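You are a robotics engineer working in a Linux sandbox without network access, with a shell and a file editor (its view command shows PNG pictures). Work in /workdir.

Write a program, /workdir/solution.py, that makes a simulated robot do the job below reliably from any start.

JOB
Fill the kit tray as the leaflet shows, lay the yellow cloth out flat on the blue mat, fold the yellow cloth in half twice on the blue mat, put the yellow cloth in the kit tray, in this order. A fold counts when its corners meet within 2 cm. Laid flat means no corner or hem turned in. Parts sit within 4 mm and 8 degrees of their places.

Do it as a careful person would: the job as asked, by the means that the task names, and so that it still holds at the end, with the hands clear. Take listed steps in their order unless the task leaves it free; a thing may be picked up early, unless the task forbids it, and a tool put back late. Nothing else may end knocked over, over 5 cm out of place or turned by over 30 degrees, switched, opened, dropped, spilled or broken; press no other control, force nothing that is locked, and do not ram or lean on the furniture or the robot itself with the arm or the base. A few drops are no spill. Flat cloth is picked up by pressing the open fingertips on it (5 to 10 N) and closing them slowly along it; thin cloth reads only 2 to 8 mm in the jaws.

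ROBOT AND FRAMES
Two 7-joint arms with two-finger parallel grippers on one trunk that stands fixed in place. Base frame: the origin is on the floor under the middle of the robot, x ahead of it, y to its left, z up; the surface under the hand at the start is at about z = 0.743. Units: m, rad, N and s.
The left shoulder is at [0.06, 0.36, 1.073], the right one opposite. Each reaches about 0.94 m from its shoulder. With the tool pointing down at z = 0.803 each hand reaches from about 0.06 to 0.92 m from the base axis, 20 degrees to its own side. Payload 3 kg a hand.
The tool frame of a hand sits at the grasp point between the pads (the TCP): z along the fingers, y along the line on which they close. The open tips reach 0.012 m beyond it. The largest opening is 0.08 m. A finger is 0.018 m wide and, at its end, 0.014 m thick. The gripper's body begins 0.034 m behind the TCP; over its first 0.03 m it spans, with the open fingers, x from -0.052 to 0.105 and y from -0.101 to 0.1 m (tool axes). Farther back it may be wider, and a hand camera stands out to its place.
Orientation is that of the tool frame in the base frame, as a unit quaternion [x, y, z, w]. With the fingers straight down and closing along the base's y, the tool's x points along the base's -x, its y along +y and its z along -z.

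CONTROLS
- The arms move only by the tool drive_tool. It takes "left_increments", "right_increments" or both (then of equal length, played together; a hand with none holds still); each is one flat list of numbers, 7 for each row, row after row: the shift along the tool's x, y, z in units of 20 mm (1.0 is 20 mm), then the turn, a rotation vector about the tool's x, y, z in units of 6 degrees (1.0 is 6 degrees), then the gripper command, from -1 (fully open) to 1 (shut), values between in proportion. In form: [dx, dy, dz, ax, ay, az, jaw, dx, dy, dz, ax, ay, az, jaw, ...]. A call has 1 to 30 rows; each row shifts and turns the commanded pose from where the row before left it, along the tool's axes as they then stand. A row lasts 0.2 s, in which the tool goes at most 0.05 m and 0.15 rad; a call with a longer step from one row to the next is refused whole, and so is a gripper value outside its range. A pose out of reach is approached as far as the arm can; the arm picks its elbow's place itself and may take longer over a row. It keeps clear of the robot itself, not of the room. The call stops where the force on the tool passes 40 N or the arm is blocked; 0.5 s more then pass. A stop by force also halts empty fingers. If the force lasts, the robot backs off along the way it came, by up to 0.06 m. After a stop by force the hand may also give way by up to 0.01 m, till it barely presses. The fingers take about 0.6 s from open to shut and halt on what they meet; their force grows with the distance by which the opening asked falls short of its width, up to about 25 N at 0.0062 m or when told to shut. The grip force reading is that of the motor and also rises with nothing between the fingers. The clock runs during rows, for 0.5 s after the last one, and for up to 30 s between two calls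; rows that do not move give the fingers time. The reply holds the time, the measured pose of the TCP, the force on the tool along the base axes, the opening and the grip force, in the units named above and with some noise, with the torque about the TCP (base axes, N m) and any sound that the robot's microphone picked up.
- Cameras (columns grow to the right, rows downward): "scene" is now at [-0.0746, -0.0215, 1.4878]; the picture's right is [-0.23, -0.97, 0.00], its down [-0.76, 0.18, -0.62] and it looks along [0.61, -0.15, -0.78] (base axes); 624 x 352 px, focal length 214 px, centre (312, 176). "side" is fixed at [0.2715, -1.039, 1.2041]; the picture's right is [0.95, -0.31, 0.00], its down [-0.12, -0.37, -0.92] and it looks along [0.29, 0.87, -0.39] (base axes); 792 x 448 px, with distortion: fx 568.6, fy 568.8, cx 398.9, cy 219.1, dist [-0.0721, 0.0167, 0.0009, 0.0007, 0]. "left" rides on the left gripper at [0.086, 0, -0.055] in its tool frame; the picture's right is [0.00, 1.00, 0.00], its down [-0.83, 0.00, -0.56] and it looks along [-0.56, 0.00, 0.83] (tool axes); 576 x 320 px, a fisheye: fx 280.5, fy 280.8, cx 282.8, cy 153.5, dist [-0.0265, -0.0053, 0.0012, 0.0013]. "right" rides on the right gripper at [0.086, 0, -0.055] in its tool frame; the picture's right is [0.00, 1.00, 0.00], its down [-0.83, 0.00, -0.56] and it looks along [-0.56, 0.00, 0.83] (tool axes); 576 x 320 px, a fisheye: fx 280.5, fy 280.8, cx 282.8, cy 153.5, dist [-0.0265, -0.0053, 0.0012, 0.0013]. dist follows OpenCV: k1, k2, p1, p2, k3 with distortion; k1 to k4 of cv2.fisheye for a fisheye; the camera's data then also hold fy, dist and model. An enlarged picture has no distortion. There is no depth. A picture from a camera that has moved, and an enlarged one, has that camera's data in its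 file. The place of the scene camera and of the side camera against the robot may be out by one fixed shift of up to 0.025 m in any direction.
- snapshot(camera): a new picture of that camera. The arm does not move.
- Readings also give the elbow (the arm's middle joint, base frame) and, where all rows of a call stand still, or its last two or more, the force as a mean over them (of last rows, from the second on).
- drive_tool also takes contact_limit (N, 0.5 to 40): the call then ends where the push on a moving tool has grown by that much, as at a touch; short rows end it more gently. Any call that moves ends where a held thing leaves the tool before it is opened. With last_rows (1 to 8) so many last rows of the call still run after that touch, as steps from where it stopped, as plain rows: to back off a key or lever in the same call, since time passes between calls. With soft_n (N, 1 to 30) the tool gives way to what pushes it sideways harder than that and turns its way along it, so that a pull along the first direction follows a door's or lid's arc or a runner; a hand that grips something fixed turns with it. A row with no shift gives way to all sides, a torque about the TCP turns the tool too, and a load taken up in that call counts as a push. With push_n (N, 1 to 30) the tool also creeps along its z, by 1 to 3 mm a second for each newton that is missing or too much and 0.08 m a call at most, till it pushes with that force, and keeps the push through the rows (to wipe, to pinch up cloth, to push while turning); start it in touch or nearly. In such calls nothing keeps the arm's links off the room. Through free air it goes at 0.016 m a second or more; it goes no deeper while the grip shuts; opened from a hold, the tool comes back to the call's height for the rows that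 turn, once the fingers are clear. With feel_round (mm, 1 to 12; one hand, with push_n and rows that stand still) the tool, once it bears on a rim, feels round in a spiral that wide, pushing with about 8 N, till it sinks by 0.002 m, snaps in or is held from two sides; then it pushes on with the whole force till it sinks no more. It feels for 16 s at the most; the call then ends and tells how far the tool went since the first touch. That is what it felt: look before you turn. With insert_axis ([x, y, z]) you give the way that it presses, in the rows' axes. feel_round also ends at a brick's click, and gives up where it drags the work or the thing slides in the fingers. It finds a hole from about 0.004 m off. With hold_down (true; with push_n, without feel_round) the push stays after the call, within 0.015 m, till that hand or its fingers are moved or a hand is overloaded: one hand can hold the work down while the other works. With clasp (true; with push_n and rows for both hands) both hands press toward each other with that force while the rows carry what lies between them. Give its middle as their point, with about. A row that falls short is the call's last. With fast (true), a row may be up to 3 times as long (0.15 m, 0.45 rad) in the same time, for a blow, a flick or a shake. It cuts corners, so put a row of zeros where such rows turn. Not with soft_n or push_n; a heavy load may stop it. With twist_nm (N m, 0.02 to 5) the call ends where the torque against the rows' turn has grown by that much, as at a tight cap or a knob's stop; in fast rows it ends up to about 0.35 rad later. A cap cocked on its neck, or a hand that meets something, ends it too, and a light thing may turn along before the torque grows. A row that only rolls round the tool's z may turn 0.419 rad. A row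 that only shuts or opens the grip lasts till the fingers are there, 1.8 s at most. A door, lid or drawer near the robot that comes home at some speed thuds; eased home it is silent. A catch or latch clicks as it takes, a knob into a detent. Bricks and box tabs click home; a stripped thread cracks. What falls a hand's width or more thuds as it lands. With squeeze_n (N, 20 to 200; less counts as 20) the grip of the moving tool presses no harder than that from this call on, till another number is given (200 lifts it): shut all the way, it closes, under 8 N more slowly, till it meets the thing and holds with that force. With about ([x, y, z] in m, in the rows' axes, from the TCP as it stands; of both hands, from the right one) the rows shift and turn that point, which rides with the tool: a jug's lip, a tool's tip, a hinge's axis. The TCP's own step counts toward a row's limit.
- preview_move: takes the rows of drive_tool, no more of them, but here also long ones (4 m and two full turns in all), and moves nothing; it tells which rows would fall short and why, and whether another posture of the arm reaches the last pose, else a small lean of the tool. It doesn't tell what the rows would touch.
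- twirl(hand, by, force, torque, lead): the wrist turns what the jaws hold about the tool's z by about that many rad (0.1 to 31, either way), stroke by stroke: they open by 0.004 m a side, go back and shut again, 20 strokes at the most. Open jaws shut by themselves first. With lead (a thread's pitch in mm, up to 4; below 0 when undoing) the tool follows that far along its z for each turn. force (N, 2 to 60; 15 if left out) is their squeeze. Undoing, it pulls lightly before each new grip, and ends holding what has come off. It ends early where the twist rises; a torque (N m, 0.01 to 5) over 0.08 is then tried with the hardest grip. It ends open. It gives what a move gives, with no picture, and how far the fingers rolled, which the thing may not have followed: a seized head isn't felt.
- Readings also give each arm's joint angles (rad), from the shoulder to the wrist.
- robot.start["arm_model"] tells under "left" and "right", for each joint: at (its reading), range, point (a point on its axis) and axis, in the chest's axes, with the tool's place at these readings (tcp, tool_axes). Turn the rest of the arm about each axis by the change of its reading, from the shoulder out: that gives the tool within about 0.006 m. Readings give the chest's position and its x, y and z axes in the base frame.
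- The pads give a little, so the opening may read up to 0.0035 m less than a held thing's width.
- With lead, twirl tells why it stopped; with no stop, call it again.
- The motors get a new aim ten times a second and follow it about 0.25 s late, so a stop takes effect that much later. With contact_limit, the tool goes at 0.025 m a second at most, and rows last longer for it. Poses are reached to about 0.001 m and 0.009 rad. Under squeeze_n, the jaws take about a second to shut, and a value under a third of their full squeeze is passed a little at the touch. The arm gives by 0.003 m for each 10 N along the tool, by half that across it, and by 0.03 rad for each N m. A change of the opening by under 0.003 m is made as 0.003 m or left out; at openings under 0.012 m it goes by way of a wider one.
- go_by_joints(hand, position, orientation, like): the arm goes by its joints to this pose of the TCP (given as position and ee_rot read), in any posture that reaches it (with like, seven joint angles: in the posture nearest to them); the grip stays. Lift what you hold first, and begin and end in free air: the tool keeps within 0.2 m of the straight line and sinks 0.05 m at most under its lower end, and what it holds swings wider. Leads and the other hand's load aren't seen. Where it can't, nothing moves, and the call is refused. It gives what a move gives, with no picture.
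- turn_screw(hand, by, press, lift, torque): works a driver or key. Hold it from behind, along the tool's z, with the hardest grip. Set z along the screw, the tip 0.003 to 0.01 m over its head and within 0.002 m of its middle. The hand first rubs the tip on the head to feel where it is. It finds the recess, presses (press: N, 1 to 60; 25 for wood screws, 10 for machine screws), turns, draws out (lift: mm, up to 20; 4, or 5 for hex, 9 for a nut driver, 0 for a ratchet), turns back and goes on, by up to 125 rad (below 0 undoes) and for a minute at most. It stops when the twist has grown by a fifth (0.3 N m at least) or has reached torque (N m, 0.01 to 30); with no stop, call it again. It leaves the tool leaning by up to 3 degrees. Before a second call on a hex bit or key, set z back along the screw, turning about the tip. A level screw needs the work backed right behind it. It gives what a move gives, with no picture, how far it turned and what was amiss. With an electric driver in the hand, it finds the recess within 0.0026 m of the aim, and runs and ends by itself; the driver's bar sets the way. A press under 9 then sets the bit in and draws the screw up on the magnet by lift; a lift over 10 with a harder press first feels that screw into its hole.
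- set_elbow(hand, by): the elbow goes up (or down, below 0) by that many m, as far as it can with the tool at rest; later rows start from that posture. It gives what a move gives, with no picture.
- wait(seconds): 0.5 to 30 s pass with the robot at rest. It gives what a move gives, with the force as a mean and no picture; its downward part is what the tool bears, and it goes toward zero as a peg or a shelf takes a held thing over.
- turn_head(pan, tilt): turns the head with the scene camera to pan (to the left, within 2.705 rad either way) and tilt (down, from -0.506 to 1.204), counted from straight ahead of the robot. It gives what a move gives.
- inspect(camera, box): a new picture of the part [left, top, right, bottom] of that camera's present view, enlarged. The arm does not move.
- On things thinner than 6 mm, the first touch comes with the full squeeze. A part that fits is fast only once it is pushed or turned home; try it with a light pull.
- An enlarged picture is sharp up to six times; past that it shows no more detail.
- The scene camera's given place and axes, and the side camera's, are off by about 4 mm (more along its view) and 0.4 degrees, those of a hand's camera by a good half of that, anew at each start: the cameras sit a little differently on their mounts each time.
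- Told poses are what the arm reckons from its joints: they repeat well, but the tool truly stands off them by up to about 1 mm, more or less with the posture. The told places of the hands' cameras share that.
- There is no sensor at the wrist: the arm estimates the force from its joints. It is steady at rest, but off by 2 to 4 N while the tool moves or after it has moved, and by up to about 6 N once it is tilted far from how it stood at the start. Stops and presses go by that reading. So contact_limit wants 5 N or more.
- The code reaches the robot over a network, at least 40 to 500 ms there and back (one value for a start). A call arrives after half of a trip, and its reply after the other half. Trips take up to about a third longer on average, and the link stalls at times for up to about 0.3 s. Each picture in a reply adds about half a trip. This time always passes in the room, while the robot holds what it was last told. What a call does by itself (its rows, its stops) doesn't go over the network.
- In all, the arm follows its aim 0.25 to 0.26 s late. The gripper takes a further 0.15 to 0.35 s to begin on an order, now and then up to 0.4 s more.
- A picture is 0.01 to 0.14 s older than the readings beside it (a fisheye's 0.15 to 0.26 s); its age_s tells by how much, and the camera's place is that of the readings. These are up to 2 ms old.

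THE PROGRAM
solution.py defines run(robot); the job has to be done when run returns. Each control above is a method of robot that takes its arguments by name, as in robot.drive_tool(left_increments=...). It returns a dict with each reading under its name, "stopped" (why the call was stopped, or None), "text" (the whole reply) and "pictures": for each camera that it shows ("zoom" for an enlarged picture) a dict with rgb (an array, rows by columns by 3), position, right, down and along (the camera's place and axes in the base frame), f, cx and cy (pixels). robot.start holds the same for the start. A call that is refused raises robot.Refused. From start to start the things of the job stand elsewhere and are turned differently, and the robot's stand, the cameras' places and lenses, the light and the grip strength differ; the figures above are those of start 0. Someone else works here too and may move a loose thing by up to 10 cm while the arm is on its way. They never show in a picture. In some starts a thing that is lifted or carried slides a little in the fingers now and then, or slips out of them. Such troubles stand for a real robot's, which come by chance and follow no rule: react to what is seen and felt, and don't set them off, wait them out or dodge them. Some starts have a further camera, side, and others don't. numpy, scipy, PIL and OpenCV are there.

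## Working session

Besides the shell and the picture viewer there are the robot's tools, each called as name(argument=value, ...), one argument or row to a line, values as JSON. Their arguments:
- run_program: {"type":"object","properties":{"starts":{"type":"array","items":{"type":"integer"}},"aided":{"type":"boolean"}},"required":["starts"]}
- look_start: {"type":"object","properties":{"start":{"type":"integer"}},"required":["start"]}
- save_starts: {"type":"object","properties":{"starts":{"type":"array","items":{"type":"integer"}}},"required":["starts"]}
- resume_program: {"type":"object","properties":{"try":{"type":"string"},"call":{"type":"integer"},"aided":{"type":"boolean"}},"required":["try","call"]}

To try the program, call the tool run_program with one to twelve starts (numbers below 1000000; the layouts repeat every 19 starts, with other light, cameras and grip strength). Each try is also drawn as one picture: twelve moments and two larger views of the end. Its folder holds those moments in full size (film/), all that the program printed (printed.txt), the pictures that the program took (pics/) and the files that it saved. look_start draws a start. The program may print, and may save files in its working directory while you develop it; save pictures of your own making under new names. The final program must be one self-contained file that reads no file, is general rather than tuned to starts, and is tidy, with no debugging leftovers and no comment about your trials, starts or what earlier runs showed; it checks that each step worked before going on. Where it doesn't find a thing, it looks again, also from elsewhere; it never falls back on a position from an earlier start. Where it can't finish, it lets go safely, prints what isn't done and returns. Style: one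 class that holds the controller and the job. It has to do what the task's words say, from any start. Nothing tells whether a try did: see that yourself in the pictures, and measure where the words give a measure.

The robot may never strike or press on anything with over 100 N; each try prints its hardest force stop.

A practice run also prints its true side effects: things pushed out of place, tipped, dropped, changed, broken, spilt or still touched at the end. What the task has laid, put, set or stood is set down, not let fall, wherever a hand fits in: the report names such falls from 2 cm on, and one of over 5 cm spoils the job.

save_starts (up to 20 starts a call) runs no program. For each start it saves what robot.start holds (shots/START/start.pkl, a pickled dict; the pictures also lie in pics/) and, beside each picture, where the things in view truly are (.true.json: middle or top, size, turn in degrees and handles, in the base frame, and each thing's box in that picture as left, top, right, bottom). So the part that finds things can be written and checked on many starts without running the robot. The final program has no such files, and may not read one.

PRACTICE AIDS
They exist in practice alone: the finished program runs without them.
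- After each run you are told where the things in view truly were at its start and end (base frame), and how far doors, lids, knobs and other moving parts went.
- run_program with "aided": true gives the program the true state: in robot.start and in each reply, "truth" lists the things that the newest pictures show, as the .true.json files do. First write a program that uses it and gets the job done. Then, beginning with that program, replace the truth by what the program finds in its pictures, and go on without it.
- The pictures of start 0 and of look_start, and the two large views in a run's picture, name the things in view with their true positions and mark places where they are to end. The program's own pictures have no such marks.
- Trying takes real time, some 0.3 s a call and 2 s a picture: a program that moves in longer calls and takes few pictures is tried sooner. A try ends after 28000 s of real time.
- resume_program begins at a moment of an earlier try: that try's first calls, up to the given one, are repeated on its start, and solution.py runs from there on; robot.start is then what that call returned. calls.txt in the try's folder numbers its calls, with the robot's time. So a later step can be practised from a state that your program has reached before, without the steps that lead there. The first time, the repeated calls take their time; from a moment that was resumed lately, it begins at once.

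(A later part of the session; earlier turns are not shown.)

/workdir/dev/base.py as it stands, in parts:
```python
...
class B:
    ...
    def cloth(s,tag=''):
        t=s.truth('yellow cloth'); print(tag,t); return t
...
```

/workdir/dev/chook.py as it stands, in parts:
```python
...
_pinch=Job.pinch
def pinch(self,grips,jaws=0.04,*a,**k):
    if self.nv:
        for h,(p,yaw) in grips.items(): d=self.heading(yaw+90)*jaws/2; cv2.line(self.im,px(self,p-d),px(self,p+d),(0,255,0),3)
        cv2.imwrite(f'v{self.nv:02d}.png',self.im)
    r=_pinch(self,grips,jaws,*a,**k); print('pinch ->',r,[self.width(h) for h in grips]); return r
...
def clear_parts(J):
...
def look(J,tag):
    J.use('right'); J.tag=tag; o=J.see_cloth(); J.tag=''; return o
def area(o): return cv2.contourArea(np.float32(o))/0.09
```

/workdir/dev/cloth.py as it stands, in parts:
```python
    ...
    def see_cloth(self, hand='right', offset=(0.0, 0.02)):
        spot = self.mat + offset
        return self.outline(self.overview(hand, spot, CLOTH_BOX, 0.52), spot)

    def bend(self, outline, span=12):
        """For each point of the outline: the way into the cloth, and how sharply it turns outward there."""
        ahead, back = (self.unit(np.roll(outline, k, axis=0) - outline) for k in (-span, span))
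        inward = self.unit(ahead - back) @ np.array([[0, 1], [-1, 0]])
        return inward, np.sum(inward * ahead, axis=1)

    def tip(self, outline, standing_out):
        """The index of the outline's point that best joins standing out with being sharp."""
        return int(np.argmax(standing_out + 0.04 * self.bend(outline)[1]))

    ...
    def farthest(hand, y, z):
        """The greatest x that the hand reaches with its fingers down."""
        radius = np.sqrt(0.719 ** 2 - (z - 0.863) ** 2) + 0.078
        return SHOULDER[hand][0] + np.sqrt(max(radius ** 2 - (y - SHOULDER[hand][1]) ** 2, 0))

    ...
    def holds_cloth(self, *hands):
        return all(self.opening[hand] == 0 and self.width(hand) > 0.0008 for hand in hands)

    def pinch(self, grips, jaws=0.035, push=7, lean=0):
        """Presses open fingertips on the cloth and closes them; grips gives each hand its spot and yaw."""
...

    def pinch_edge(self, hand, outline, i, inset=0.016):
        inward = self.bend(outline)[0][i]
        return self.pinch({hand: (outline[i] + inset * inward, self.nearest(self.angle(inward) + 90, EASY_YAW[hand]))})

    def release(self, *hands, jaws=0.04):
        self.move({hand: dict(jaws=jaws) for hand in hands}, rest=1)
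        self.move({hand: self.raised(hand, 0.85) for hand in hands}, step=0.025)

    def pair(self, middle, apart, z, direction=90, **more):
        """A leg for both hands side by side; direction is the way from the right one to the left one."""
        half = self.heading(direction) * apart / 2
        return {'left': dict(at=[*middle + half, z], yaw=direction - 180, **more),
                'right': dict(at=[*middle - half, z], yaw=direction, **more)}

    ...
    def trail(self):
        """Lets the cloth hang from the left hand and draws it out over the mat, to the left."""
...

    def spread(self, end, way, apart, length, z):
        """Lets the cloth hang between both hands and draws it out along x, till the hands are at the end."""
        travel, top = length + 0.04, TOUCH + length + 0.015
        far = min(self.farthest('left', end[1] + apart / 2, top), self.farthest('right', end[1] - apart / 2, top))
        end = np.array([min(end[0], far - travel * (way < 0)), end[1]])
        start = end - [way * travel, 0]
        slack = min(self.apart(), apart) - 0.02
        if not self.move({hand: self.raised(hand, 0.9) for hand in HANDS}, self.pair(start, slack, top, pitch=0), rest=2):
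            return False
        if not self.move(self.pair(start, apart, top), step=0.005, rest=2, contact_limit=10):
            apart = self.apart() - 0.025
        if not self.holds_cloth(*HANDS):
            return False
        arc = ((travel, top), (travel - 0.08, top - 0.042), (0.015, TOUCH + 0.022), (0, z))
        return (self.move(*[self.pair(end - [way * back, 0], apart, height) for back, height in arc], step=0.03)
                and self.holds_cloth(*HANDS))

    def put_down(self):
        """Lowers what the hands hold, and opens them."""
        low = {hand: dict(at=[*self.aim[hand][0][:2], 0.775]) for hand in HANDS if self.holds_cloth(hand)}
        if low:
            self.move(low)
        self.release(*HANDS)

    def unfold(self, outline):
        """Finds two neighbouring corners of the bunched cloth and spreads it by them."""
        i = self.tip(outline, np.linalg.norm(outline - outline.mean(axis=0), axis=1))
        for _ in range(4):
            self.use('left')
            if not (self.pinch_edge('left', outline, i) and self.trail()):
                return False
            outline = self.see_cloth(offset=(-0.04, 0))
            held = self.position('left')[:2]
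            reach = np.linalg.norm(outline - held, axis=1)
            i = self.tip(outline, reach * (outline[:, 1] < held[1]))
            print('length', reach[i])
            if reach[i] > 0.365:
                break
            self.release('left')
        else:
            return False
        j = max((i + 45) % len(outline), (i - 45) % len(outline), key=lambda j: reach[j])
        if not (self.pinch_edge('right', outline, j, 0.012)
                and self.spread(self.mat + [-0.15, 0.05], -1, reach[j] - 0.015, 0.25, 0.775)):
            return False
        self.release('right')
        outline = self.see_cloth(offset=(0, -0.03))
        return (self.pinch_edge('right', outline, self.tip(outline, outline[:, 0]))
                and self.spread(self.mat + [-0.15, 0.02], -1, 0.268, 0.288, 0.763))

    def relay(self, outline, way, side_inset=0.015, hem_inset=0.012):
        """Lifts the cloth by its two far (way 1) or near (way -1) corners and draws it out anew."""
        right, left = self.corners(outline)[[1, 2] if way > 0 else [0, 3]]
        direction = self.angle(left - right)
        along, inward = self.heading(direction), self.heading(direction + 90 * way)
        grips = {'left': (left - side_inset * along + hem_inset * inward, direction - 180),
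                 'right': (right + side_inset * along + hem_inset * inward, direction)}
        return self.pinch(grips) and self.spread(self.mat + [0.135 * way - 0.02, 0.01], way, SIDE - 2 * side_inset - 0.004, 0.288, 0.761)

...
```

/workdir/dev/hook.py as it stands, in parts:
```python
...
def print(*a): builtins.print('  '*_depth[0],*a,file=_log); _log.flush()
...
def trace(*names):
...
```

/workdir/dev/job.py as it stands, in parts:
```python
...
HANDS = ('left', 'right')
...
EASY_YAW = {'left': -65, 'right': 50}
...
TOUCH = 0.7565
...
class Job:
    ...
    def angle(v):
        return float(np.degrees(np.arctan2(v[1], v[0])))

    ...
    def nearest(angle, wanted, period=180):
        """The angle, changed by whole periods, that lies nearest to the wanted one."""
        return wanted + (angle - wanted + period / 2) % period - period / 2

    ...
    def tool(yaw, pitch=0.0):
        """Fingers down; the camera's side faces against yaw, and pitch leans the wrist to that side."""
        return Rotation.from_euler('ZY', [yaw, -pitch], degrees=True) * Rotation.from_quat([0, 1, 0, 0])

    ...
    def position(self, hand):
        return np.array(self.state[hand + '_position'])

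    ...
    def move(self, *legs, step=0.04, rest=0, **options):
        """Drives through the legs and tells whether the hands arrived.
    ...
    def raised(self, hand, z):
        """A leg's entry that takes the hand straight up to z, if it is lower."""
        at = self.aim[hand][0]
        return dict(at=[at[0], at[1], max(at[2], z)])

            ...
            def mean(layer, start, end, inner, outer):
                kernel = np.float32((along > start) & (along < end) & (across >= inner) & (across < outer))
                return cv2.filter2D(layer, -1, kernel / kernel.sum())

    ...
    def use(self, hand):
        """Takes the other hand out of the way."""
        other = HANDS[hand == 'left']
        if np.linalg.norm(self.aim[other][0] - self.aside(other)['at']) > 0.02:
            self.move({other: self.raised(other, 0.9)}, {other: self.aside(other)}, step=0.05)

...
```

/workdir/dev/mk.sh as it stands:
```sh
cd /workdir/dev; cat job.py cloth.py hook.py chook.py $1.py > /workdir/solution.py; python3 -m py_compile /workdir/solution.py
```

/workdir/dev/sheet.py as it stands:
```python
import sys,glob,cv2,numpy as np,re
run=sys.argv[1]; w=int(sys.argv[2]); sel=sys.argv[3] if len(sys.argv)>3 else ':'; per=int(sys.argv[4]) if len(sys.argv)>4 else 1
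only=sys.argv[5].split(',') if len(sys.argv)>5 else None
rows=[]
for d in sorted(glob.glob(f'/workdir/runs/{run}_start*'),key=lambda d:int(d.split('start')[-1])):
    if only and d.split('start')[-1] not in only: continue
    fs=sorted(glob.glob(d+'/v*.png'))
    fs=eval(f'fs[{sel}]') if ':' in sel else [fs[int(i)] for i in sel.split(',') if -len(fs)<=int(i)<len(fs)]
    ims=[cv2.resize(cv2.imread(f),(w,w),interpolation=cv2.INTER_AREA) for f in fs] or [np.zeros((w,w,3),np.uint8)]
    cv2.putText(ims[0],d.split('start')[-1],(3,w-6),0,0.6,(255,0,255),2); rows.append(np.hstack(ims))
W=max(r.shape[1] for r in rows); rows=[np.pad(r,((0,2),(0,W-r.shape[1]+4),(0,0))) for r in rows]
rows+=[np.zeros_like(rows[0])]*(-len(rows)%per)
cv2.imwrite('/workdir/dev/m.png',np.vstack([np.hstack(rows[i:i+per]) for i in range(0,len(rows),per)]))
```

View /workdir/dev/m.png

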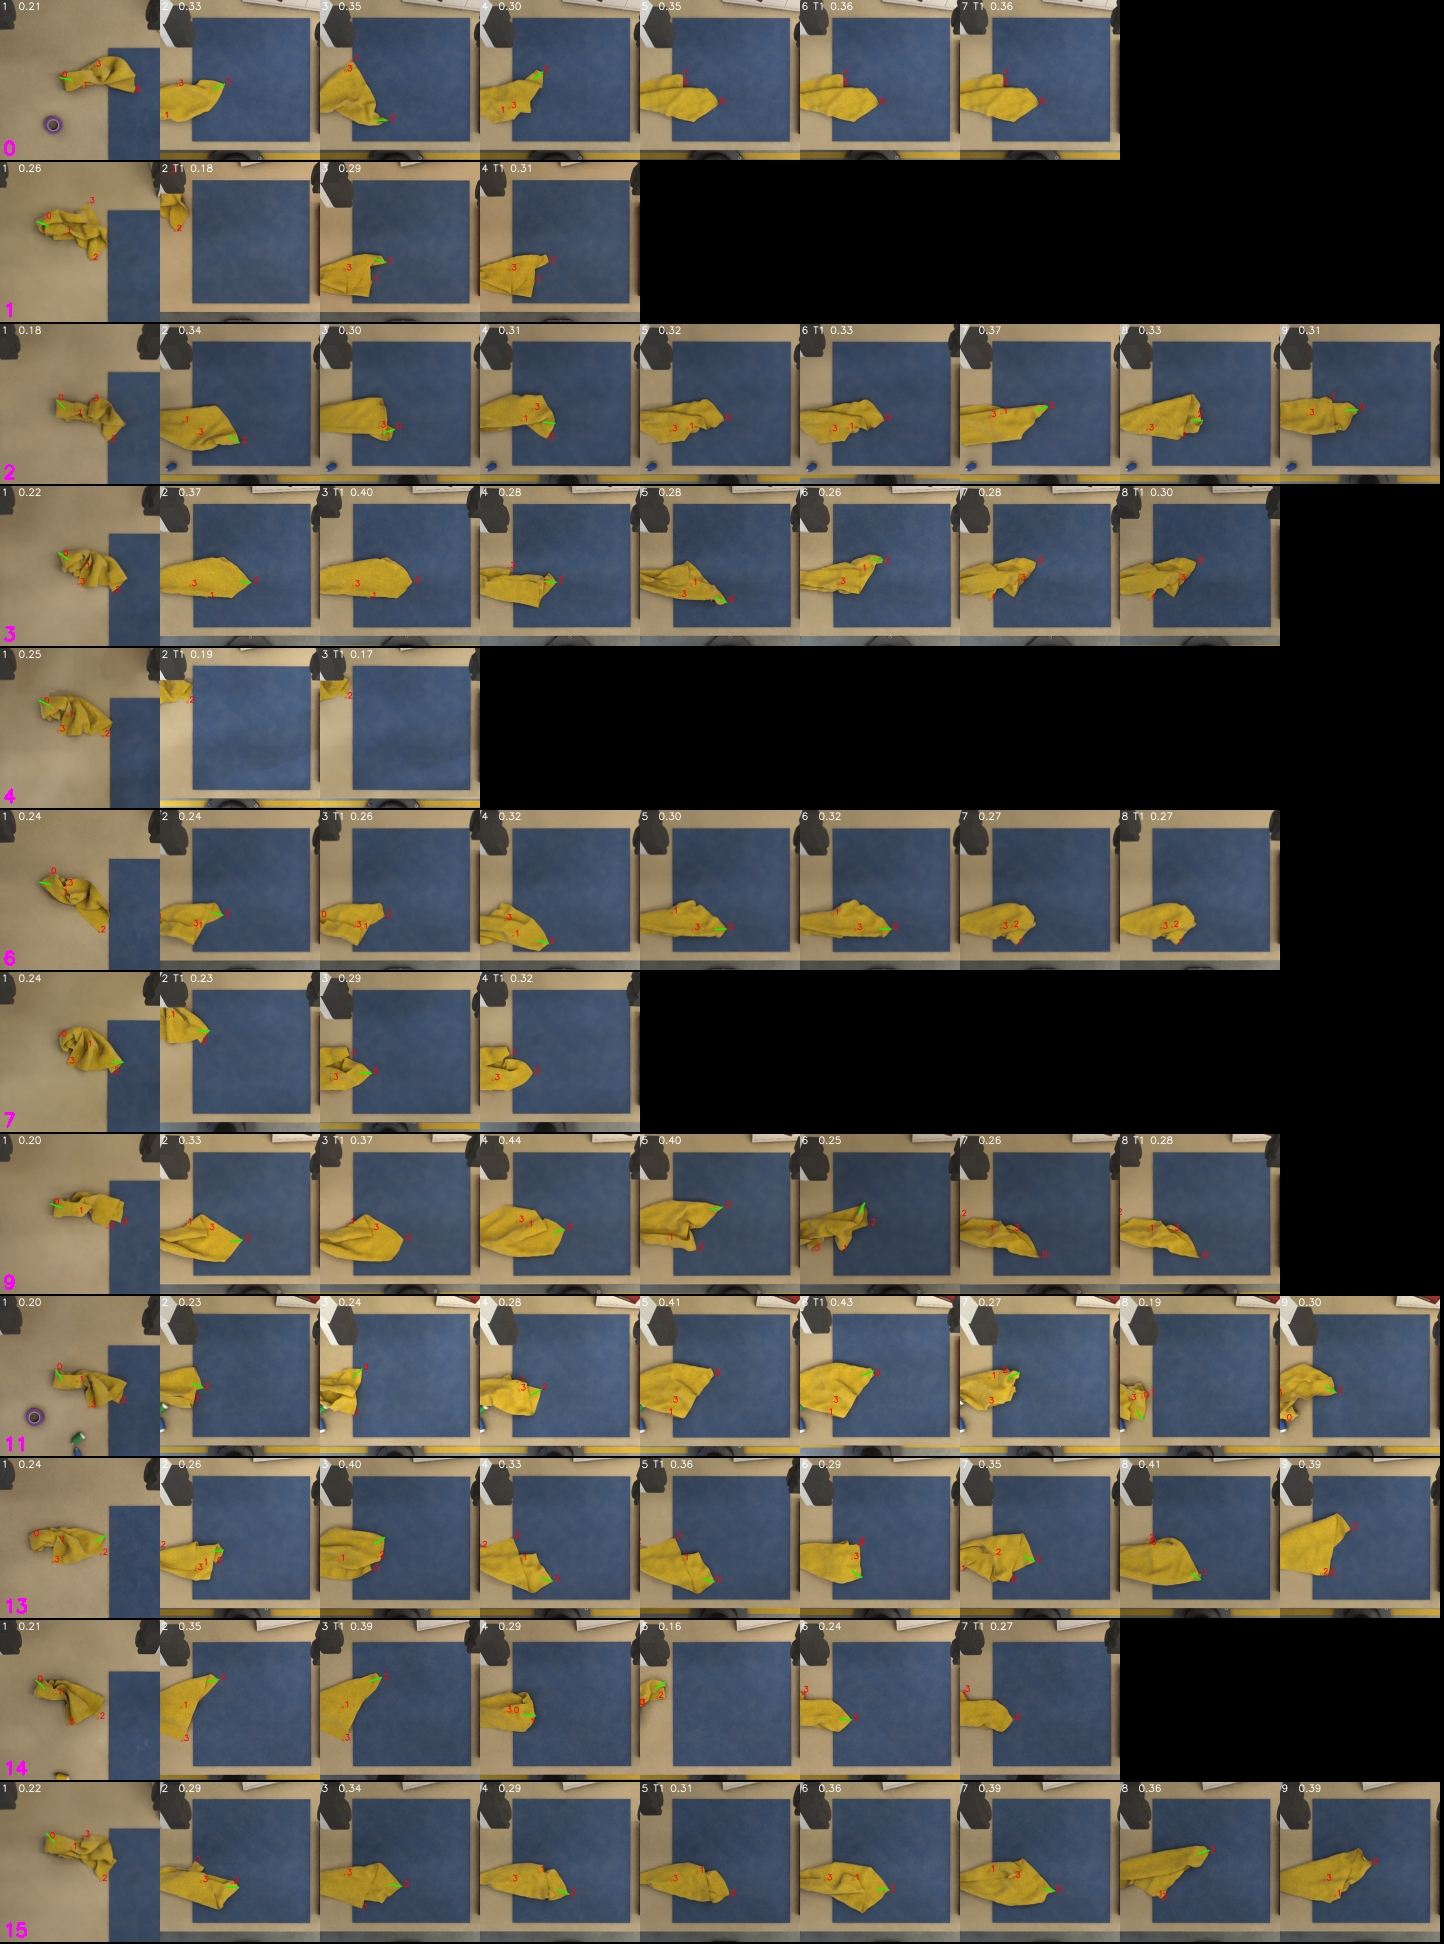

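```bash
cd /workdir; python3 - <<'E'
s=open('dev/cloth.py').read()
a=s.index("    def pinch_edge("); b=s.index("    def release(")
s=s[:a]+'''    def pinch_edge(self, hand, outline, i, inset):
        inward = self.bend(outline)[0][i]
        grip = outline[i] + inset * inward, self.nearest(self.angle(inward) + 90, EASY_YAW[hand])
        return self.pinch({hand: grip}, 0.045)

'''+s[b:]
a=s.index("    def spread("); b=s.index("    def put_down(")
s=s[:a]+'''    def spread(self, end, way, widest, length, z):
        """Lets the cloth hang taut between both hands and draws it out along x, till the hands are at the end."""
        travel, top = length + 0.04, TOUCH + length + 0.015
        far = min(self.farthest('left', end[1] + widest / 2, top), self.farthest('right', end[1] - widest / 2, top))
        end = np.array([min(end[0], far - travel * (way < 0)), end[1]])
        start = end - [way * travel, 0]
        slack = min(self.apart(), widest - 0.02)
        if not self.move({hand: self.raised(hand, 0.9) for hand in HANDS}, self.pair(start, slack - 0.03, top, pitch=0),
                         dict(self.pair(start, slack - 0.005, top), step=0.004), rest=2):
            return False
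        taut = not self.move(self.pair(start, widest, top), step=0.003, rest=2, contact_limit=6)
        apart = self.apart() - 0.02 * taut
        print('apart', apart, taut)
        if not self.holds_cloth(*HANDS):
            return False
        arc = ((travel, top), (travel - 0.08, top - 0.042), (0.015, TOUCH + 0.022), (0, z))
        return (self.move(*[self.pair(end - [way * back, 0], apart, height) for back, height in arc], step=0.03)
                and self.holds_cloth(*HANDS))

'''+s[b:]
a=s.index("    def unfold("); b=s.index("    def relay(")
s=s[:a]+'''    def far_tip(self, outline):
        """The index of the tip that lies farthest from the left hand, and each point's distance from that hand."""
        held = self.position('left')[:2]
        reach = np.linalg.norm(outline - held, axis=1)
        return self.tip(outline, reach * (outline[:, 1] < held[1])), reach

    def unfold(self, outline):
        """Finds two neighbouring corners of the bunched cloth and spreads it by them."""
        i = self.tip(outline, np.linalg.norm(outline - outline.mean(axis=0), axis=1))
        for needed in (0.32, 0.28, 0.27, 0.26):
            self.use('left')
            if not (self.pinch_edge('left', outline, i, 0.025) and self.trail()):
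                return False
            outline = self.see_cloth(offset=(-0.04, 0.03))
            i, reach = self.far_tip(outline)
            print('length', reach[i])
            if reach[i] > needed:
                break
            self.release('left')
        else:
            return False
        for _ in range(3):
            j = max((i + 40) % len(outline), (i - 40) % len(outline), key=lambda j: reach[j])
            if self.pinch_edge('right', outline, j, 0.018):
                break
            outline = self.see_cloth(offset=(-0.04, 0.03))
            i, reach = self.far_tip(outline)
        else:
            return False
        if not self.spread(self.mat + [-0.15, 0.05], -1, 0.37, 0.25, 0.775):
            return False
        self.release('right')
        for _ in range(3):
            outline = self.see_cloth(offset=(0, -0.03))
            if self.pinch_edge('right', outline, self.tip(outline, outline[:, 0]), 0.022):
                return self.spread(self.mat + [-0.15, 0.02], -1, 0.275, 0.28, 0.763)
        return False

'''+s[b:]
s=s.replace("SIDE - 2 * side_inset - 0.004, 0.288","SIDE - 2 * side_inset, 0.285")
open('dev/cloth.py','w').write(s)
s=open('dev/chook.py').read()
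s=s.replace("def pinch(self,grips,jaws=0.04,","def pinch(self,grips,jaws=0.035,")
s+='''
def find(J):
    o=look(J,'T1')
    if o is None or o[:,1].mean()>J.mat[1]+0.17:
        c=J.mat+[0.1,0.3] if o is None else o.mean(0); J.use('left'); o=J.see_cloth('left',c-J.mat)
    return o
'''
open('dev/chook.py','w').write(s)
E
cat > dev/d2.py <<'E'
trace('unfold','relay','smooth','spread','trail')
def dev(J):
    clear_parts(J); J.use('left'); o=J.see_cloth('left',(0.1,0.3))
    for n in range(2):
        ok=J.unfold(o); J.put_down(); o=find(J)
        if ok and area(o)>0.65: break
    else: return
    J.relay(o,1); J.put_down(); o=look(J,'T2')
E
cat > dev/ev.sh <<'E'
cd /workdir; for d in $(ls -d runs/$1_start* | sort -t t -k3 -n); do echo "${d##*start}: $(grep -E 'length|SHORT|pinch ->|left the|passed its|blocked|Error|apart|^ *RES|^end' $d/log.txt | sed -E 's/.*length (0\.[0-9]{3}).*/L\1/; s/.*apart (0\.[0-9]{3})[0-9]* (.).*/A\1\2/; s/.*pinch -> T.*/p/; s/.*pinch -> F[a-z]* (.*)/pF\1/; s/.*SHORT.*/SHORT/; s/.*left the tool.*/LOST/; s/.*passed its.*/FORCE/; s/.*blocked.*/BLOCK/; s/^ *RES//' | tr '\n' ' ')"; done
E
sh dev/mk.sh d2
```

```text
(no output)
```

run_program(
  starts=[1,3,4,6,7,9,13,15],
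  aided=true,
)

```text
start 1: the program ran to its end; ended at 231 s after 72 calls; force stops 0; side effects: none; picture: runs/026_start1/film.png
truly, at the start (base frame, m): green service fuse middle [0.555, 0.367, 0.765], turned 113.0 degrees; red service fuse middle [0.491, 0.33, 0.765], turned 99.0 degrees; blue service fuse middle [0.611, 0.164, 0.765], turned -81.0 degrees; yellow service fuse middle [0.492, 0.249, 0.765], turned -9.0 degrees; purple tape roll middle [0.579, 0.275, 0.749], turned 74.0 degrees; yellow cloth middle [0.803, 0.257, 0.758], its own corners [[0.84, 0.346, 0.741], [0.787, 0.277, 0.741], [0.7, 0.188, 0.741], [0.892, 0.2, 0.742]], 26% lying open; blue mat top [0.66, -0.07, 0.743], turned -90.0 degrees; kit tray top [0.59, -0.415, 0.744], turned -90.0 degrees; kit tray middle [0.63, -0.415, 0.76], turned -90.0 degrees
truly, at the end (base frame, m): green service fuse middle [0.674, 0.461, 0.751], turned 92.0 degrees; red service fuse middle [0.61, 0.567, 0.765], turned 13.0 degrees; blue service fuse middle [0.543, 0.569, 0.765], turned -152.0 degrees; yellow service fuse middle [0.483, 0.566, 0.765], turned -75.0 degrees; purple tape roll middle [0.73, 0.567, 0.749], turned -12.0 degrees; yellow cloth middle [0.656, -0.045, 0.745], its own corners [[0.796, -0.192, 0.75], [0.529, -0.165, 0.76], [0.521, 0.1, 0.758], [0.786, 0.066, 0.744]], 93% lying open; blue mat top [0.66, -0.07, 0.743], turned -90.0 degrees; kit tray top [0.59, -0.415, 0.744], turned -90.0 degrees

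start 3: the program ran to its end; ended at 221 s after 65 calls; force stops 0; side effects: none; picture: runs/026_start3/film.png
truly, at the start (base frame, m): green service fuse middle [0.536, 0.388, 0.765], turned -107.0 degrees; red service fuse middle [0.542, 0.439, 0.765], turned 121.0 degrees; blue service fuse middle [0.452, 0.457, 0.765], turned 46.0 degrees; yellow service fuse middle [0.427, 0.223, 0.765], turned 49.0 degrees; purple tape roll middle [0.519, 0.29, 0.749], turned 51.0 degrees; yellow cloth middle [0.706, 0.253, 0.758], its own corners [[0.742, 0.346, 0.741], [0.7, 0.27, 0.741], [0.62, 0.17, 0.744], [0.647, 0.289, 0.741]], 24% lying open; blue mat top [0.61, -0.02, 0.743], turned -90.0 degrees; kit tray top [0.54, -0.365, 0.744], turned -90.0 degrees; kit tray middle [0.58, -0.365, 0.76], turned -90.0 degrees
truly, at the end (base frame, m): green service fuse middle [0.61, 0.623, 0.765], turned 160.0 degrees; red service fuse middle [0.554, 0.623, 0.765], turned -28.0 degrees; blue service fuse middle [0.493, 0.623, 0.765], turned -56.0 degrees; yellow service fuse middle [0.431, 0.624, 0.765], turned -17.0 degrees; purple tape roll middle [0.681, 0.625, 0.749], turned -31.0 degrees; yellow cloth middle [0.767, -0.004, 0.755], its own corners [[0.764, -0.136, 0.744], [0.718, 0.067, 0.744], [0.778, 0.099, 0.747], [0.8, -0.061, 0.775]], 25% lying open; blue mat top [0.61, -0.02, 0.743], turned -90.0 degrees; kit tray top [0.54, -0.365, 0.744], turned -90.0 degrees

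start 4: the program ran to its end; ended at 253 s after 91 calls; force stops 0; side effects: none; picture: runs/026_start4/film.png
truly, at the start (base frame, m): green service fuse middle [0.476, 0.241, 0.765], turned 13.0 degrees; red service fuse middle [0.479, 0.125, 0.765], turned -175.0 degrees; blue service fuse middle [0.371, 0.134, 0.765], turned -141.0 degrees; yellow service fuse middle [0.616, 0.153, 0.765], turned -145.0 degrees; purple tape roll middle [0.579, 0.245, 0.749], turned 30.0 degrees; yellow cloth middle [0.765, 0.214, 0.761], its own corners [[0.796, 0.308, 0.741], [0.75, 0.226, 0.741], [0.685, 0.103, 0.741], [0.701, 0.255, 0.741]], 24% lying open; blue mat top [0.61, -0.12, 0.743], turned -90.0 degrees; kit tray top [0.54, -0.465, 0.744], turned -90.0 degrees; kit tray middle [0.58, -0.465, 0.76], turned -90.0 degrees
truly, at the end (base frame, m): green service fuse middle [0.613, 0.523, 0.765], turned -79.0 degrees; red service fuse middle [0.52, 0.31, 0.751], turned -165.0 degrees; blue service fuse middle [0.503, 0.524, 0.765], turned 165.0 degrees; yellow service fuse middle [0.435, 0.523, 0.765], turned 143.0 degrees; purple tape roll middle [0.681, 0.523, 0.749], turned -48.0 degrees; yellow cloth middle [0.528, 0.141, 0.751], its own corners [[0.532, 0.317, 0.758], [0.578, 0.095, 0.745], [0.544, -0.024, 0.749], [0.442, 0.104, 0.746]], 36% lying open; blue mat top [0.61, -0.12, 0.743], turned -90.0 degrees; kit tray top [0.54, -0.465, 0.744], turned -90.0 degrees; kit tray middle [0.58, -0.465, 0.76], turned -90.0 degrees

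start 6: the program ran to its end; ended at 324 s after 100 calls; force stops 0; side effects: none; picture: runs/026_start6/film.png
truly, at the start (base frame, m): green service fuse middle [0.554, 0.199, 0.765], turned 24.0 degrees; red service fuse middle [0.615, 0.169, 0.765], turned -7.0 degrees; blue service fuse middle [0.499, 0.191, 0.765], turned 0.0 degrees; yellow service fuse middle [0.533, 0.306, 0.765], turned -10.0 degrees; purple tape roll middle [0.673, 0.327, 0.749], turned 97.0 degrees; yellow cloth middle [0.746, 0.254, 0.758], its own corners [[0.816, 0.332, 0.741], [0.744, 0.291, 0.741], [0.62, 0.161, 0.74], [0.775, 0.275, 0.78]], 23% lying open; blue mat top [0.66, -0.07, 0.743], turned -90.0 degrees; kit tray top [0.59, -0.415, 0.744], turned -90.0 degrees; kit tray middle [0.63, -0.415, 0.76], turned -90.0 degrees; service kit leaflet middle [1.056, -0.248, 0.873], turned -93.0 degrees
truly, at the end (base frame, m): green service fuse middle [0.668, 0.569, 0.765], turned -47.0 degrees; red service fuse middle [0.604, 0.568, 0.765], turned -77.0 degrees; blue service fuse middle [0.543, 0.569, 0.765], turned -72.0 degrees; yellow service fuse middle [0.49, 0.547, 0.751], turned 176.0 degrees; purple tape roll middle [0.73, 0.569, 0.749], turned 10.0 degrees; yellow cloth middle [0.682, -0.046, 0.746], its own corners [[0.8, -0.212, 0.744], [0.543, -0.158, 0.746], [0.553, 0.113, 0.747], [0.788, 0.066, 0.752]], 88% lying open; blue mat top [0.66, -0.07, 0.743], turned -90.0 degrees; kit tray top [0.59, -0.415, 0.744], turned -90.0 degrees

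start 7: the program ran to its end; ended at 308 s after 98 calls; force stops 1, the hardest at 40 N; side effects: none; picture: runs/026_start7/film.png
truly, at the start (base frame, m): green service fuse middle [0.37, 0.237, 0.765], turned 173.0 degrees; red service fuse middle [0.402, 0.105, 0.765], turned 164.0 degrees; blue service fuse middle [0.452, 0.141, 0.765], turned -154.0 degrees; yellow service fuse middle [0.472, 0.047, 0.765], turned -91.0 degrees; purple tape roll middle [0.557, 0.17, 0.749], turned -172.0 degrees; yellow cloth middle [0.681, 0.112, 0.759], its own corners [[0.714, 0.197, 0.741], [0.679, 0.109, 0.74], [0.588, 0.018, 0.744], [0.622, 0.169, 0.742]], 25% lying open; blue mat top [0.56, -0.17, 0.743], turned -90.0 degrees; kit tray top [0.49, -0.515, 0.744], turned -90.0 degrees; service kit leaflet middle [0.968, -0.365, 0.873], turned -96.0 degrees; kit tray middle [0.53, -0.515, 0.76], turned -90.0 degrees
truly, at the end (base frame, m): green service fuse middle [0.562, 0.471, 0.765], turned 104.0 degrees; red service fuse middle [0.505, 0.471, 0.765], turned 108.0 degrees; blue service fuse middle [0.445, 0.471, 0.765], turned 115.0 degrees; yellow service fuse middle [0.384, 0.47, 0.765], turned -142.0 degrees; purple tape roll middle [0.632, 0.47, 0.749], turned 118.0 degrees; yellow cloth middle [0.724, -0.157, 0.753], its own corners [[0.714, -0.289, 0.744], [0.704, -0.019, 0.744], [0.678, -0.042, 0.757], [0.741, -0.262, 0.763]], 28% lying open; blue mat top [0.56, -0.17, 0.743], turned -90.0 degrees; kit tray top [0.49, -0.515, 0.744], turned -90.0 degrees

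start 9: the program ran to its end; ended at 247 s after 72 calls; force stops 0; side effects: none; picture: runs/026_start9/film.png
truly, at the start (base frame, m): green service fuse middle [0.479, 0.261, 0.765], turned -166.0 degrees; red service fuse middle [0.541, 0.485, 0.765], turned -65.0 degrees; blue service fuse middle [0.476, 0.374, 0.765], turned -56.0 degrees; yellow service fuse middle [0.426, 0.331, 0.765], turned 90.0 degrees; purple tape roll middle [0.379, 0.45, 0.749], turned 112.0 degrees; yellow cloth middle [0.679, 0.313, 0.76], its own corners [[0.693, 0.427, 0.741], [0.664, 0.343, 0.741], [0.627, 0.194, 0.744], [0.613, 0.242, 0.741]], 22% lying open; blue mat top [0.56, 0.03, 0.743], turned -90.0 degrees; kit tray top [0.49, -0.315, 0.744], turned -90.0 degrees; kit tray middle [0.53, -0.315, 0.76], turned -90.0 degrees
truly, at the end (base frame, m): green service fuse middle [0.562, 0.673, 0.765], turned 115.0 degrees; red service fuse middle [0.506, 0.673, 0.765], turned -168.0 degrees; blue service fuse middle [0.443, 0.674, 0.765], turned -148.0 degrees; yellow service fuse middle [0.384, 0.674, 0.765], turned 5.0 degrees; purple tape roll middle [0.631, 0.674, 0.749], turned 7.0 degrees; yellow cloth middle [0.56, 0.062, 0.746], its own corners [[0.696, -0.088, 0.751], [0.427, -0.051, 0.756], [0.426, 0.217, 0.749], [0.702, 0.173, 0.747]], 89% lying open; blue mat top [0.56, 0.03, 0.743], turned -90.0 degrees; kit tray top [0.49, -0.315, 0.744], turned -90.0 degrees

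start 13: the program ran to its end; ended at 360 s after 113 calls; force stops 0; side effects: none; picture: runs/026_start13/film.png
truly, at the start (base frame, m): green service fuse middle [0.515, 0.286, 0.765], turned -145.0 degrees; red service fuse middle [0.492, 0.34, 0.765], turned 35.0 degrees; blue service fuse middle [0.385, 0.276, 0.765], turned 121.0 degrees; yellow service fuse middle [0.453, 0.168, 0.765], turned 53.0 degrees; purple tape roll middle [0.441, 0.429, 0.749], turned -129.0 degrees; yellow cloth middle [0.649, 0.293, 0.757], its own corners [[0.666, 0.39, 0.741], [0.646, 0.3, 0.741], [0.603, 0.157, 0.741], [0.578, 0.321, 0.742]], 26% lying open; blue mat top [0.56, -0.07, 0.743], turned -90.0 degrees; kit tray top [0.49, -0.415, 0.744], turned -90.0 degrees; kit tray middle [0.53, -0.415, 0.76], turned -90.0 degrees
truly, at the end (base frame, m): green service fuse middle [0.56, 0.57, 0.765], turned 134.0 degrees; red service fuse middle [0.501, 0.57, 0.765], turned -20.0 degrees; blue service fuse middle [0.442, 0.57, 0.765], turned 46.0 degrees; yellow service fuse middle [0.383, 0.568, 0.765], turned -14.0 degrees; purple tape roll middle [0.629, 0.569, 0.749], turned 131.0 degrees; yellow cloth middle [0.485, -0.069, 0.749], its own corners [[0.403, 0.083, 0.776], [0.413, -0.109, 0.744], [0.566, -0.242, 0.761], [0.629, 0.035, 0.75]], 67% lying open; blue mat top [0.56, -0.07, 0.743], turned -90.0 degrees; kit tray top [0.49, -0.415, 0.744], turned -90.0 degrees

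start 15: the program ran to its end; ended at 169 s after 55 calls; force stops 0; side effects: none; picture: runs/026_start15/film.png
truly, at the start (base frame, m): green service fuse middle [0.674, 0.309, 0.765], turned 35.0 degrees; red service fuse middle [0.527, 0.264, 0.765], turned 65.0 degrees; blue service fuse middle [0.563, 0.342, 0.765], turned -23.0 degrees; yellow service fuse middle [0.568, 0.479, 0.765], turned -172.0 degrees; purple tape roll middle [0.603, 0.266, 0.749], turned -117.0 degrees; yellow cloth middle [0.792, 0.292, 0.759], its own corners [[0.838, 0.385, 0.741], [0.802, 0.308, 0.74], [0.694, 0.208, 0.741], [0.843, 0.267, 0.741]], 22% lying open; blue mat top [0.66, -0.02, 0.743], turned -90.0 degrees; kit tray top [0.59, -0.365, 0.744], turned -90.0 degrees; kit tray middle [0.63, -0.365, 0.76], turned -90.0 degrees
truly, at the end (base frame, m): green service fuse middle [0.66, 0.616, 0.765], turned -50.0 degrees; red service fuse middle [0.6, 0.618, 0.765], turned -15.0 degrees; blue service fuse middle [0.54, 0.617, 0.765], turned -109.0 degrees; yellow service fuse middle [0.478, 0.617, 0.765], turned 82.0 degrees; purple tape roll middle [0.729, 0.617, 0.749], turned 163.0 degrees; yellow cloth middle [0.755, 0.014, 0.75], its own corners [[0.749, 0.146, 0.744], [0.774, 0.121, 0.746], [0.808, -0.12, 0.744], [0.797, -0.067, 0.749]], 31% lying open; blue mat top [0.66, -0.02, 0.743], turned -90.0 degrees; kit tray top [0.59, -0.365, 0.744], turned -90.0 degrees
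```

```bash
cd /workdir; sh dev/ev.sh 026; python3 dev/sheet.py 026 180 1:11 1
```

```text
1: LOST p L0.277 p L0.331 p A0.252T p A0.213T p A0.219T 
3: p L0.255 p L0.286 p A0.221T p SHORT SHORT pF[0.0456] 
4: LOST p L0.276 p L0.279 p L0.278 p A0.272T p SHORT p L0.280 pF[0.0] 
6: p L0.262 p L0.327 p A0.292T p SHORT p L0.321 p A0.364F p A0.227T p      apart 0.27 False 
7: p L0.292 p L0.327 p A0.263T p A0.242T p L0.287 p L0.309 p A0.276T p SHORT FORCE 
9: p L0.256 p L0.315 p A0.280T p A0.210T p A0.235T 
13: p L0.281 p L0.309 p A0.261T p A0.217T p L0.280 p L0.269 p L0.320 p A0.252T p A0.216T 
15: p L0.328 p A0.285T p SHORT SHORT pF[0.0426] 
```

View /workdir/dev/m.png

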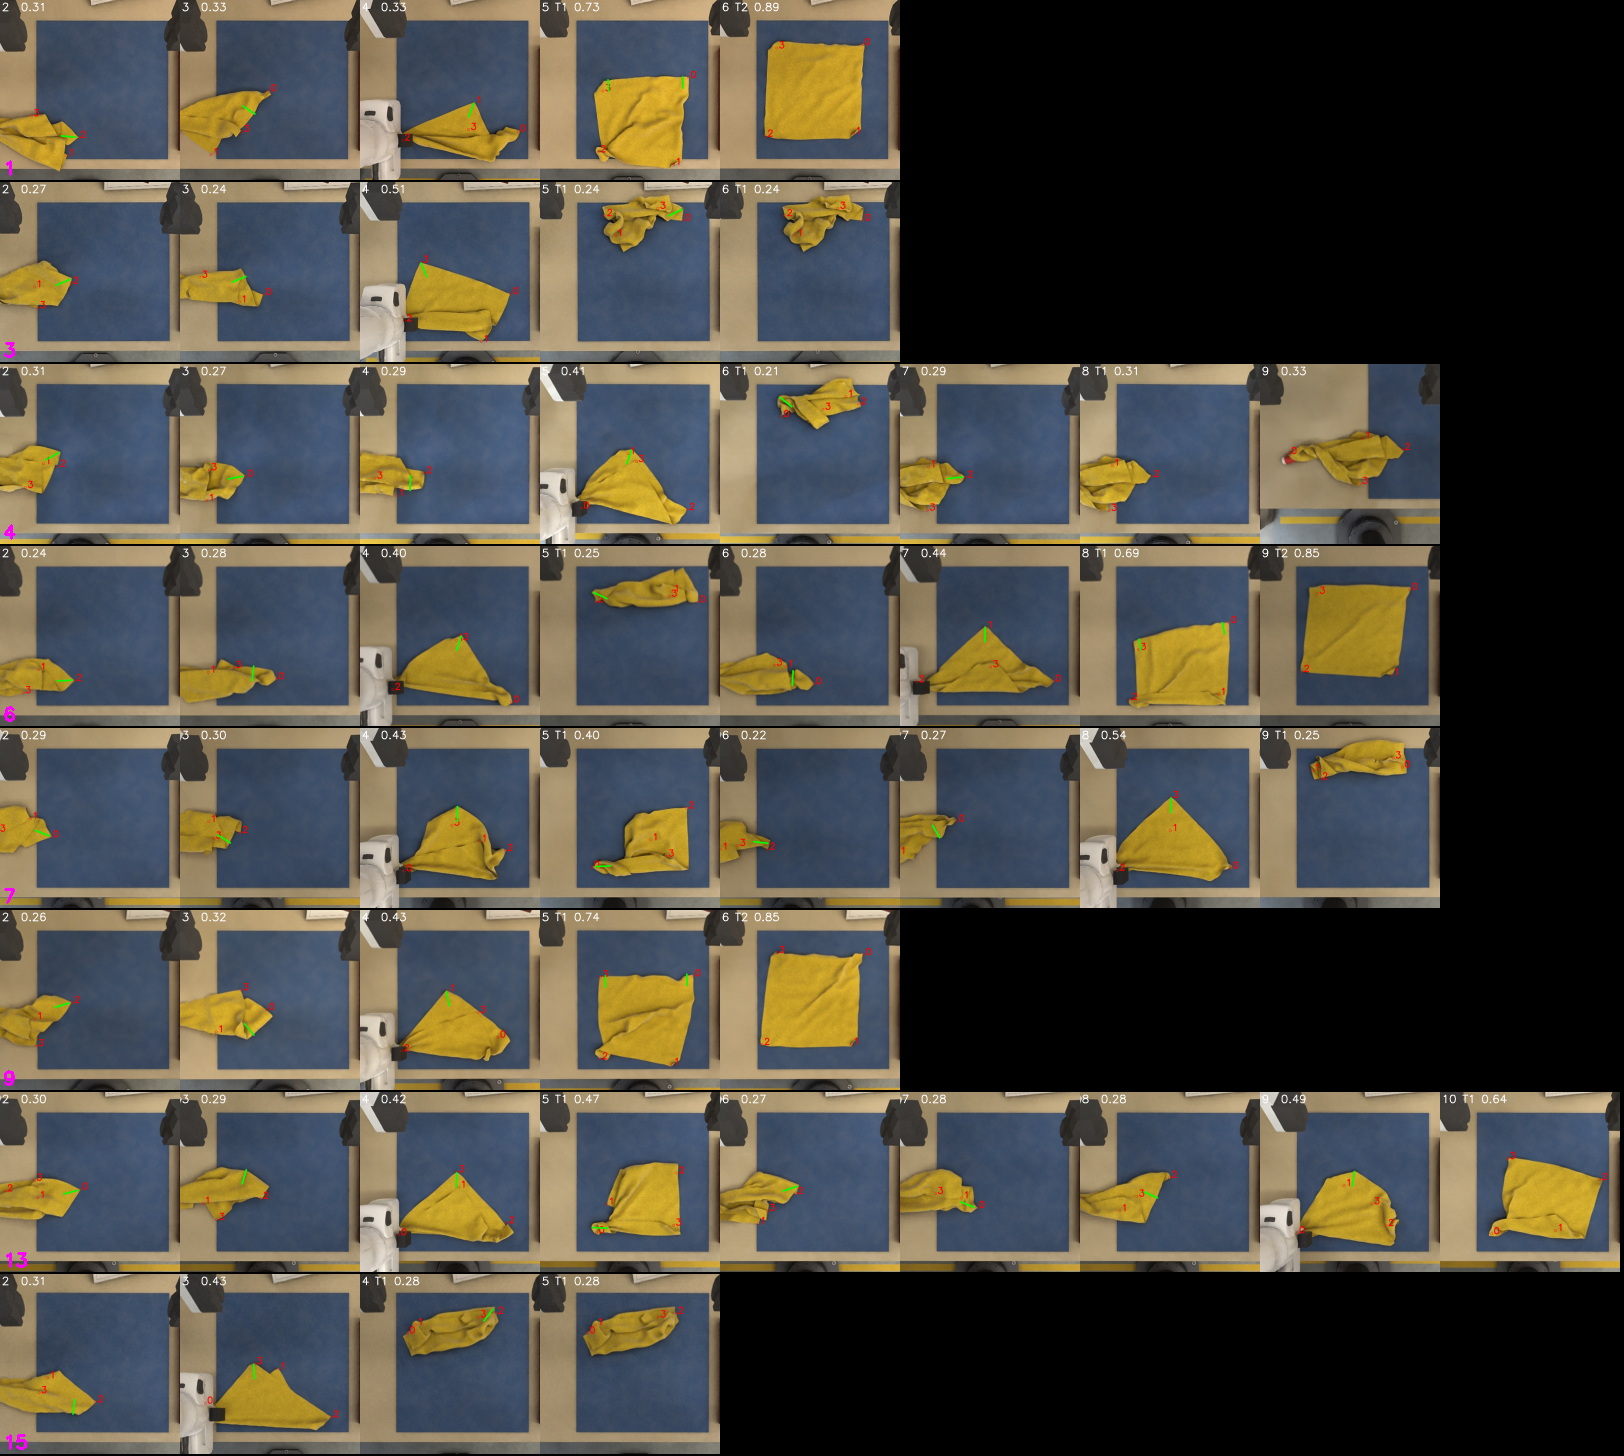

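```bash
cd /workdir; grep -h -E "contact_limit" runs/026_start*/log.txt | sed -E 's/stopped in row ([0-9]+) \((.)[a-z]* hand.*as w? /\1\2 /' | cut -c1-200 | head -24; grep -h -A1 -E "SHORT" runs/026_start7/log.txt runs/026_start15/log.txt| cut -c1-330
```

```text
     ~ 43 {'contact_limit': 6} 9l l[0.7997, 0.113, 1.0218] F[-0.4, -7.3, 0.2] w0.0018 r[0.801, -0.1594, 1.0222] F[0.0, 6.8, -1.1] w0.0028
     ~ 53 {'contact_limit': 6} 7l l[0.7794, 0.064, 1.0509] F[1.2, -1.8, -1.4] w0.0018 r[0.7808, -0.169, 1.0516] F[0.7, 1.9, -0.9] w0.0021
     ~ 65 {'contact_limit': 6} 6r l[0.4486, 0.0558, 1.0568] F[1.5, -3.2, -1.0] w0.0018 r[0.4494, -0.1839, 1.0583] F[0.3, 3.7, 1.1] w0.0046
     ~ 43 {'contact_limit': 6} stopped in row 10 (right hand): the force on the tool changed by as much as l[0.7001, 0.1192, 1.0223] F[-1.9, -2.9, 1.0] w0.0018 r[0.6987, -0.162, 1.0221] F[-0.7, 3.8, -
     ~ 53 {'contact_limit': 6} 7r l[0.7296, 0.0679, 1.0518] F[0.4, -2.4, 0.1] w0.0018 r[0.7298, -0.1692, 1.0512] F[-0.7, 5.0, -1.9] w0.0022
     ~ 96 {'contact_limit': 6} 8l l[0.6996, 0.1148, 1.0214] F[0.0, -3.4, 0.8] w0.0018 r[0.6995, -0.1573, 1.0227] F[-0.4, 5.9, -1.7] w0.002
     ~ 106 {'contact_limit': 6} 8l l[0.7286, 0.0676, 1.051] F[1.1, -3.0, 2.2] w0.0018 r[0.7292, -0.1691, 1.0521] F[-0.6, 3.9, -1.1] w0.0022
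     ~ 33 {'contact_limit': 6} 10l l[0.7969, 0.1816, 1.0206] F[-0.6, -4.2, -0.5] w0.0016 r[0.7959, -0.1239, 1.0208] F[0.9, 3.4, -0.1] w0.0023
     ~ 43 {'contact_limit': 6} 8r l[0.748, 0.1539, 1.0225] F[1.5, -3.3, 1.3] w0.0024 r[0.7492, -0.0871, 1.0223] F[1.4, 4.1, 1.3] w0.0024
     ~ 54 {'contact_limit': 6} stopped in row 13 (right hand): the force on the tool changed by as much as l[0.7523, 0.0782, 1.0222] F[0.0, -4.0, 0.8] w0.0018 r[0.7531, -0.2145, 1.0223] F[-0.7, 5.3, -
     ~ 43 {'contact_limit': 6} stopped in row 13 (right hand): the force on the tool changed by as much as l[0.7996, 0.1345, 1.0212] F[-0.1, -3.3, -1.3] w0.0017 r[0.8008, -0.1781, 1.0217] F[1.3, 4.9, 
     ~ 71 {'contact_limit': 6}  l[0.8009, 0.1625, 1.0222] F[-0.1, -4.0, -1.6] w0.0024 r[0.8006, -0.2022, 1.0216] F[0.1, 4.4, 0.4] w0.0024
     ~ 81 {'contact_limit': 6} 6l l[0.782, 0.0729, 1.0515] F[-1.3, -2.4, -1.3] w0.0024 r[0.7813, -0.1745, 1.0523] F[0.6, 3.1, 0.0] w0.002
     ~ 93 {'contact_limit': 6}  l[0.4506, 0.0732, 1.0571] F[-0.6, -0.7, -1.2] w0.0109 r[0.4501, -0.1966, 1.0559] F[1.6, 3.0, -0.6] w0.002
     ~ 43 {'contact_limit': 6} 6r l[0.7008, 0.0212, 1.022] F[0.1, -3.2, 1.5] w0.0017 r[0.7021, -0.2622, 1.0228] F[0.8, 4.2, -0.1] w0.002
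     ~ 53 {'contact_limit': 6} stopped in row 10 (right hand): the force on the tool changed by as much as l[0.7309, -0.0201, 1.0517] F[-0.9, -3.4, 1.3] w0.0017 r[0.7317, -0.2823, 1.0511] F[1.0, 3.8, 
     ~ 83 {'contact_limit': 6} 13l l[0.7009, 0.0276, 1.022] F[1.9, -4.9, 1.2] w0.0017 r[0.7032, -0.2692, 1.0203] F[0.2, 5.8, 0.1] w0.002
     ~ 43 {'contact_limit': 6} 12l l[0.7004, 0.2342, 1.0211] F[0.7, -0.7, 0.5] w0.0018 r[0.7002, -0.0665, 1.022] F[0.6, 0.0, 0.0] w0.0027
     ~ 53 {'contact_limit': 6} 8l l[0.7303, 0.1691, 1.0508] F[0.1, -1.7, 0.2] w0.002 r[0.7296, -0.061, 1.0522] F[0.6, 1.6, 0.5] w0.002
     ~ 65 {'contact_limit': 6} 6r l[0.3505, 0.1727, 1.0568] F[-0.2, -3.9, -0.1] w0.0022 r[0.3505, -0.0823, 1.0579] F[-0.1, 3.2, -0.5] w0.0018
     SHORT {left:{at:(0.7312,-0.03491,1.051),yaw:-90},right:{at:(0.7312,-0.2679,1.051),yaw:90},step:0.004} [0.7297, -0.045, 1.0494] [0.7336, -0.2552, 1.0507]
    spread -> False
--
     SHORT {left:{at:(0.7985,0.07865,1.051),yaw:-90},right:{at:(0.7985,-0.08245,1.051),yaw:90},step:0.004} [0.766, 0.0779, 1.0345] [0.7859, -0.0595, 1.0392]
    spread -> False
--
   SHORT {left:{at:(0.8033,-0.09823,0.7595),yaw:-127.2,pitch:0},step:0.004} [0.7573, -0.0408, 0.9165] [0.4517, -0.4513, 1.0803]
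   pinch -> False [0.0426]
```

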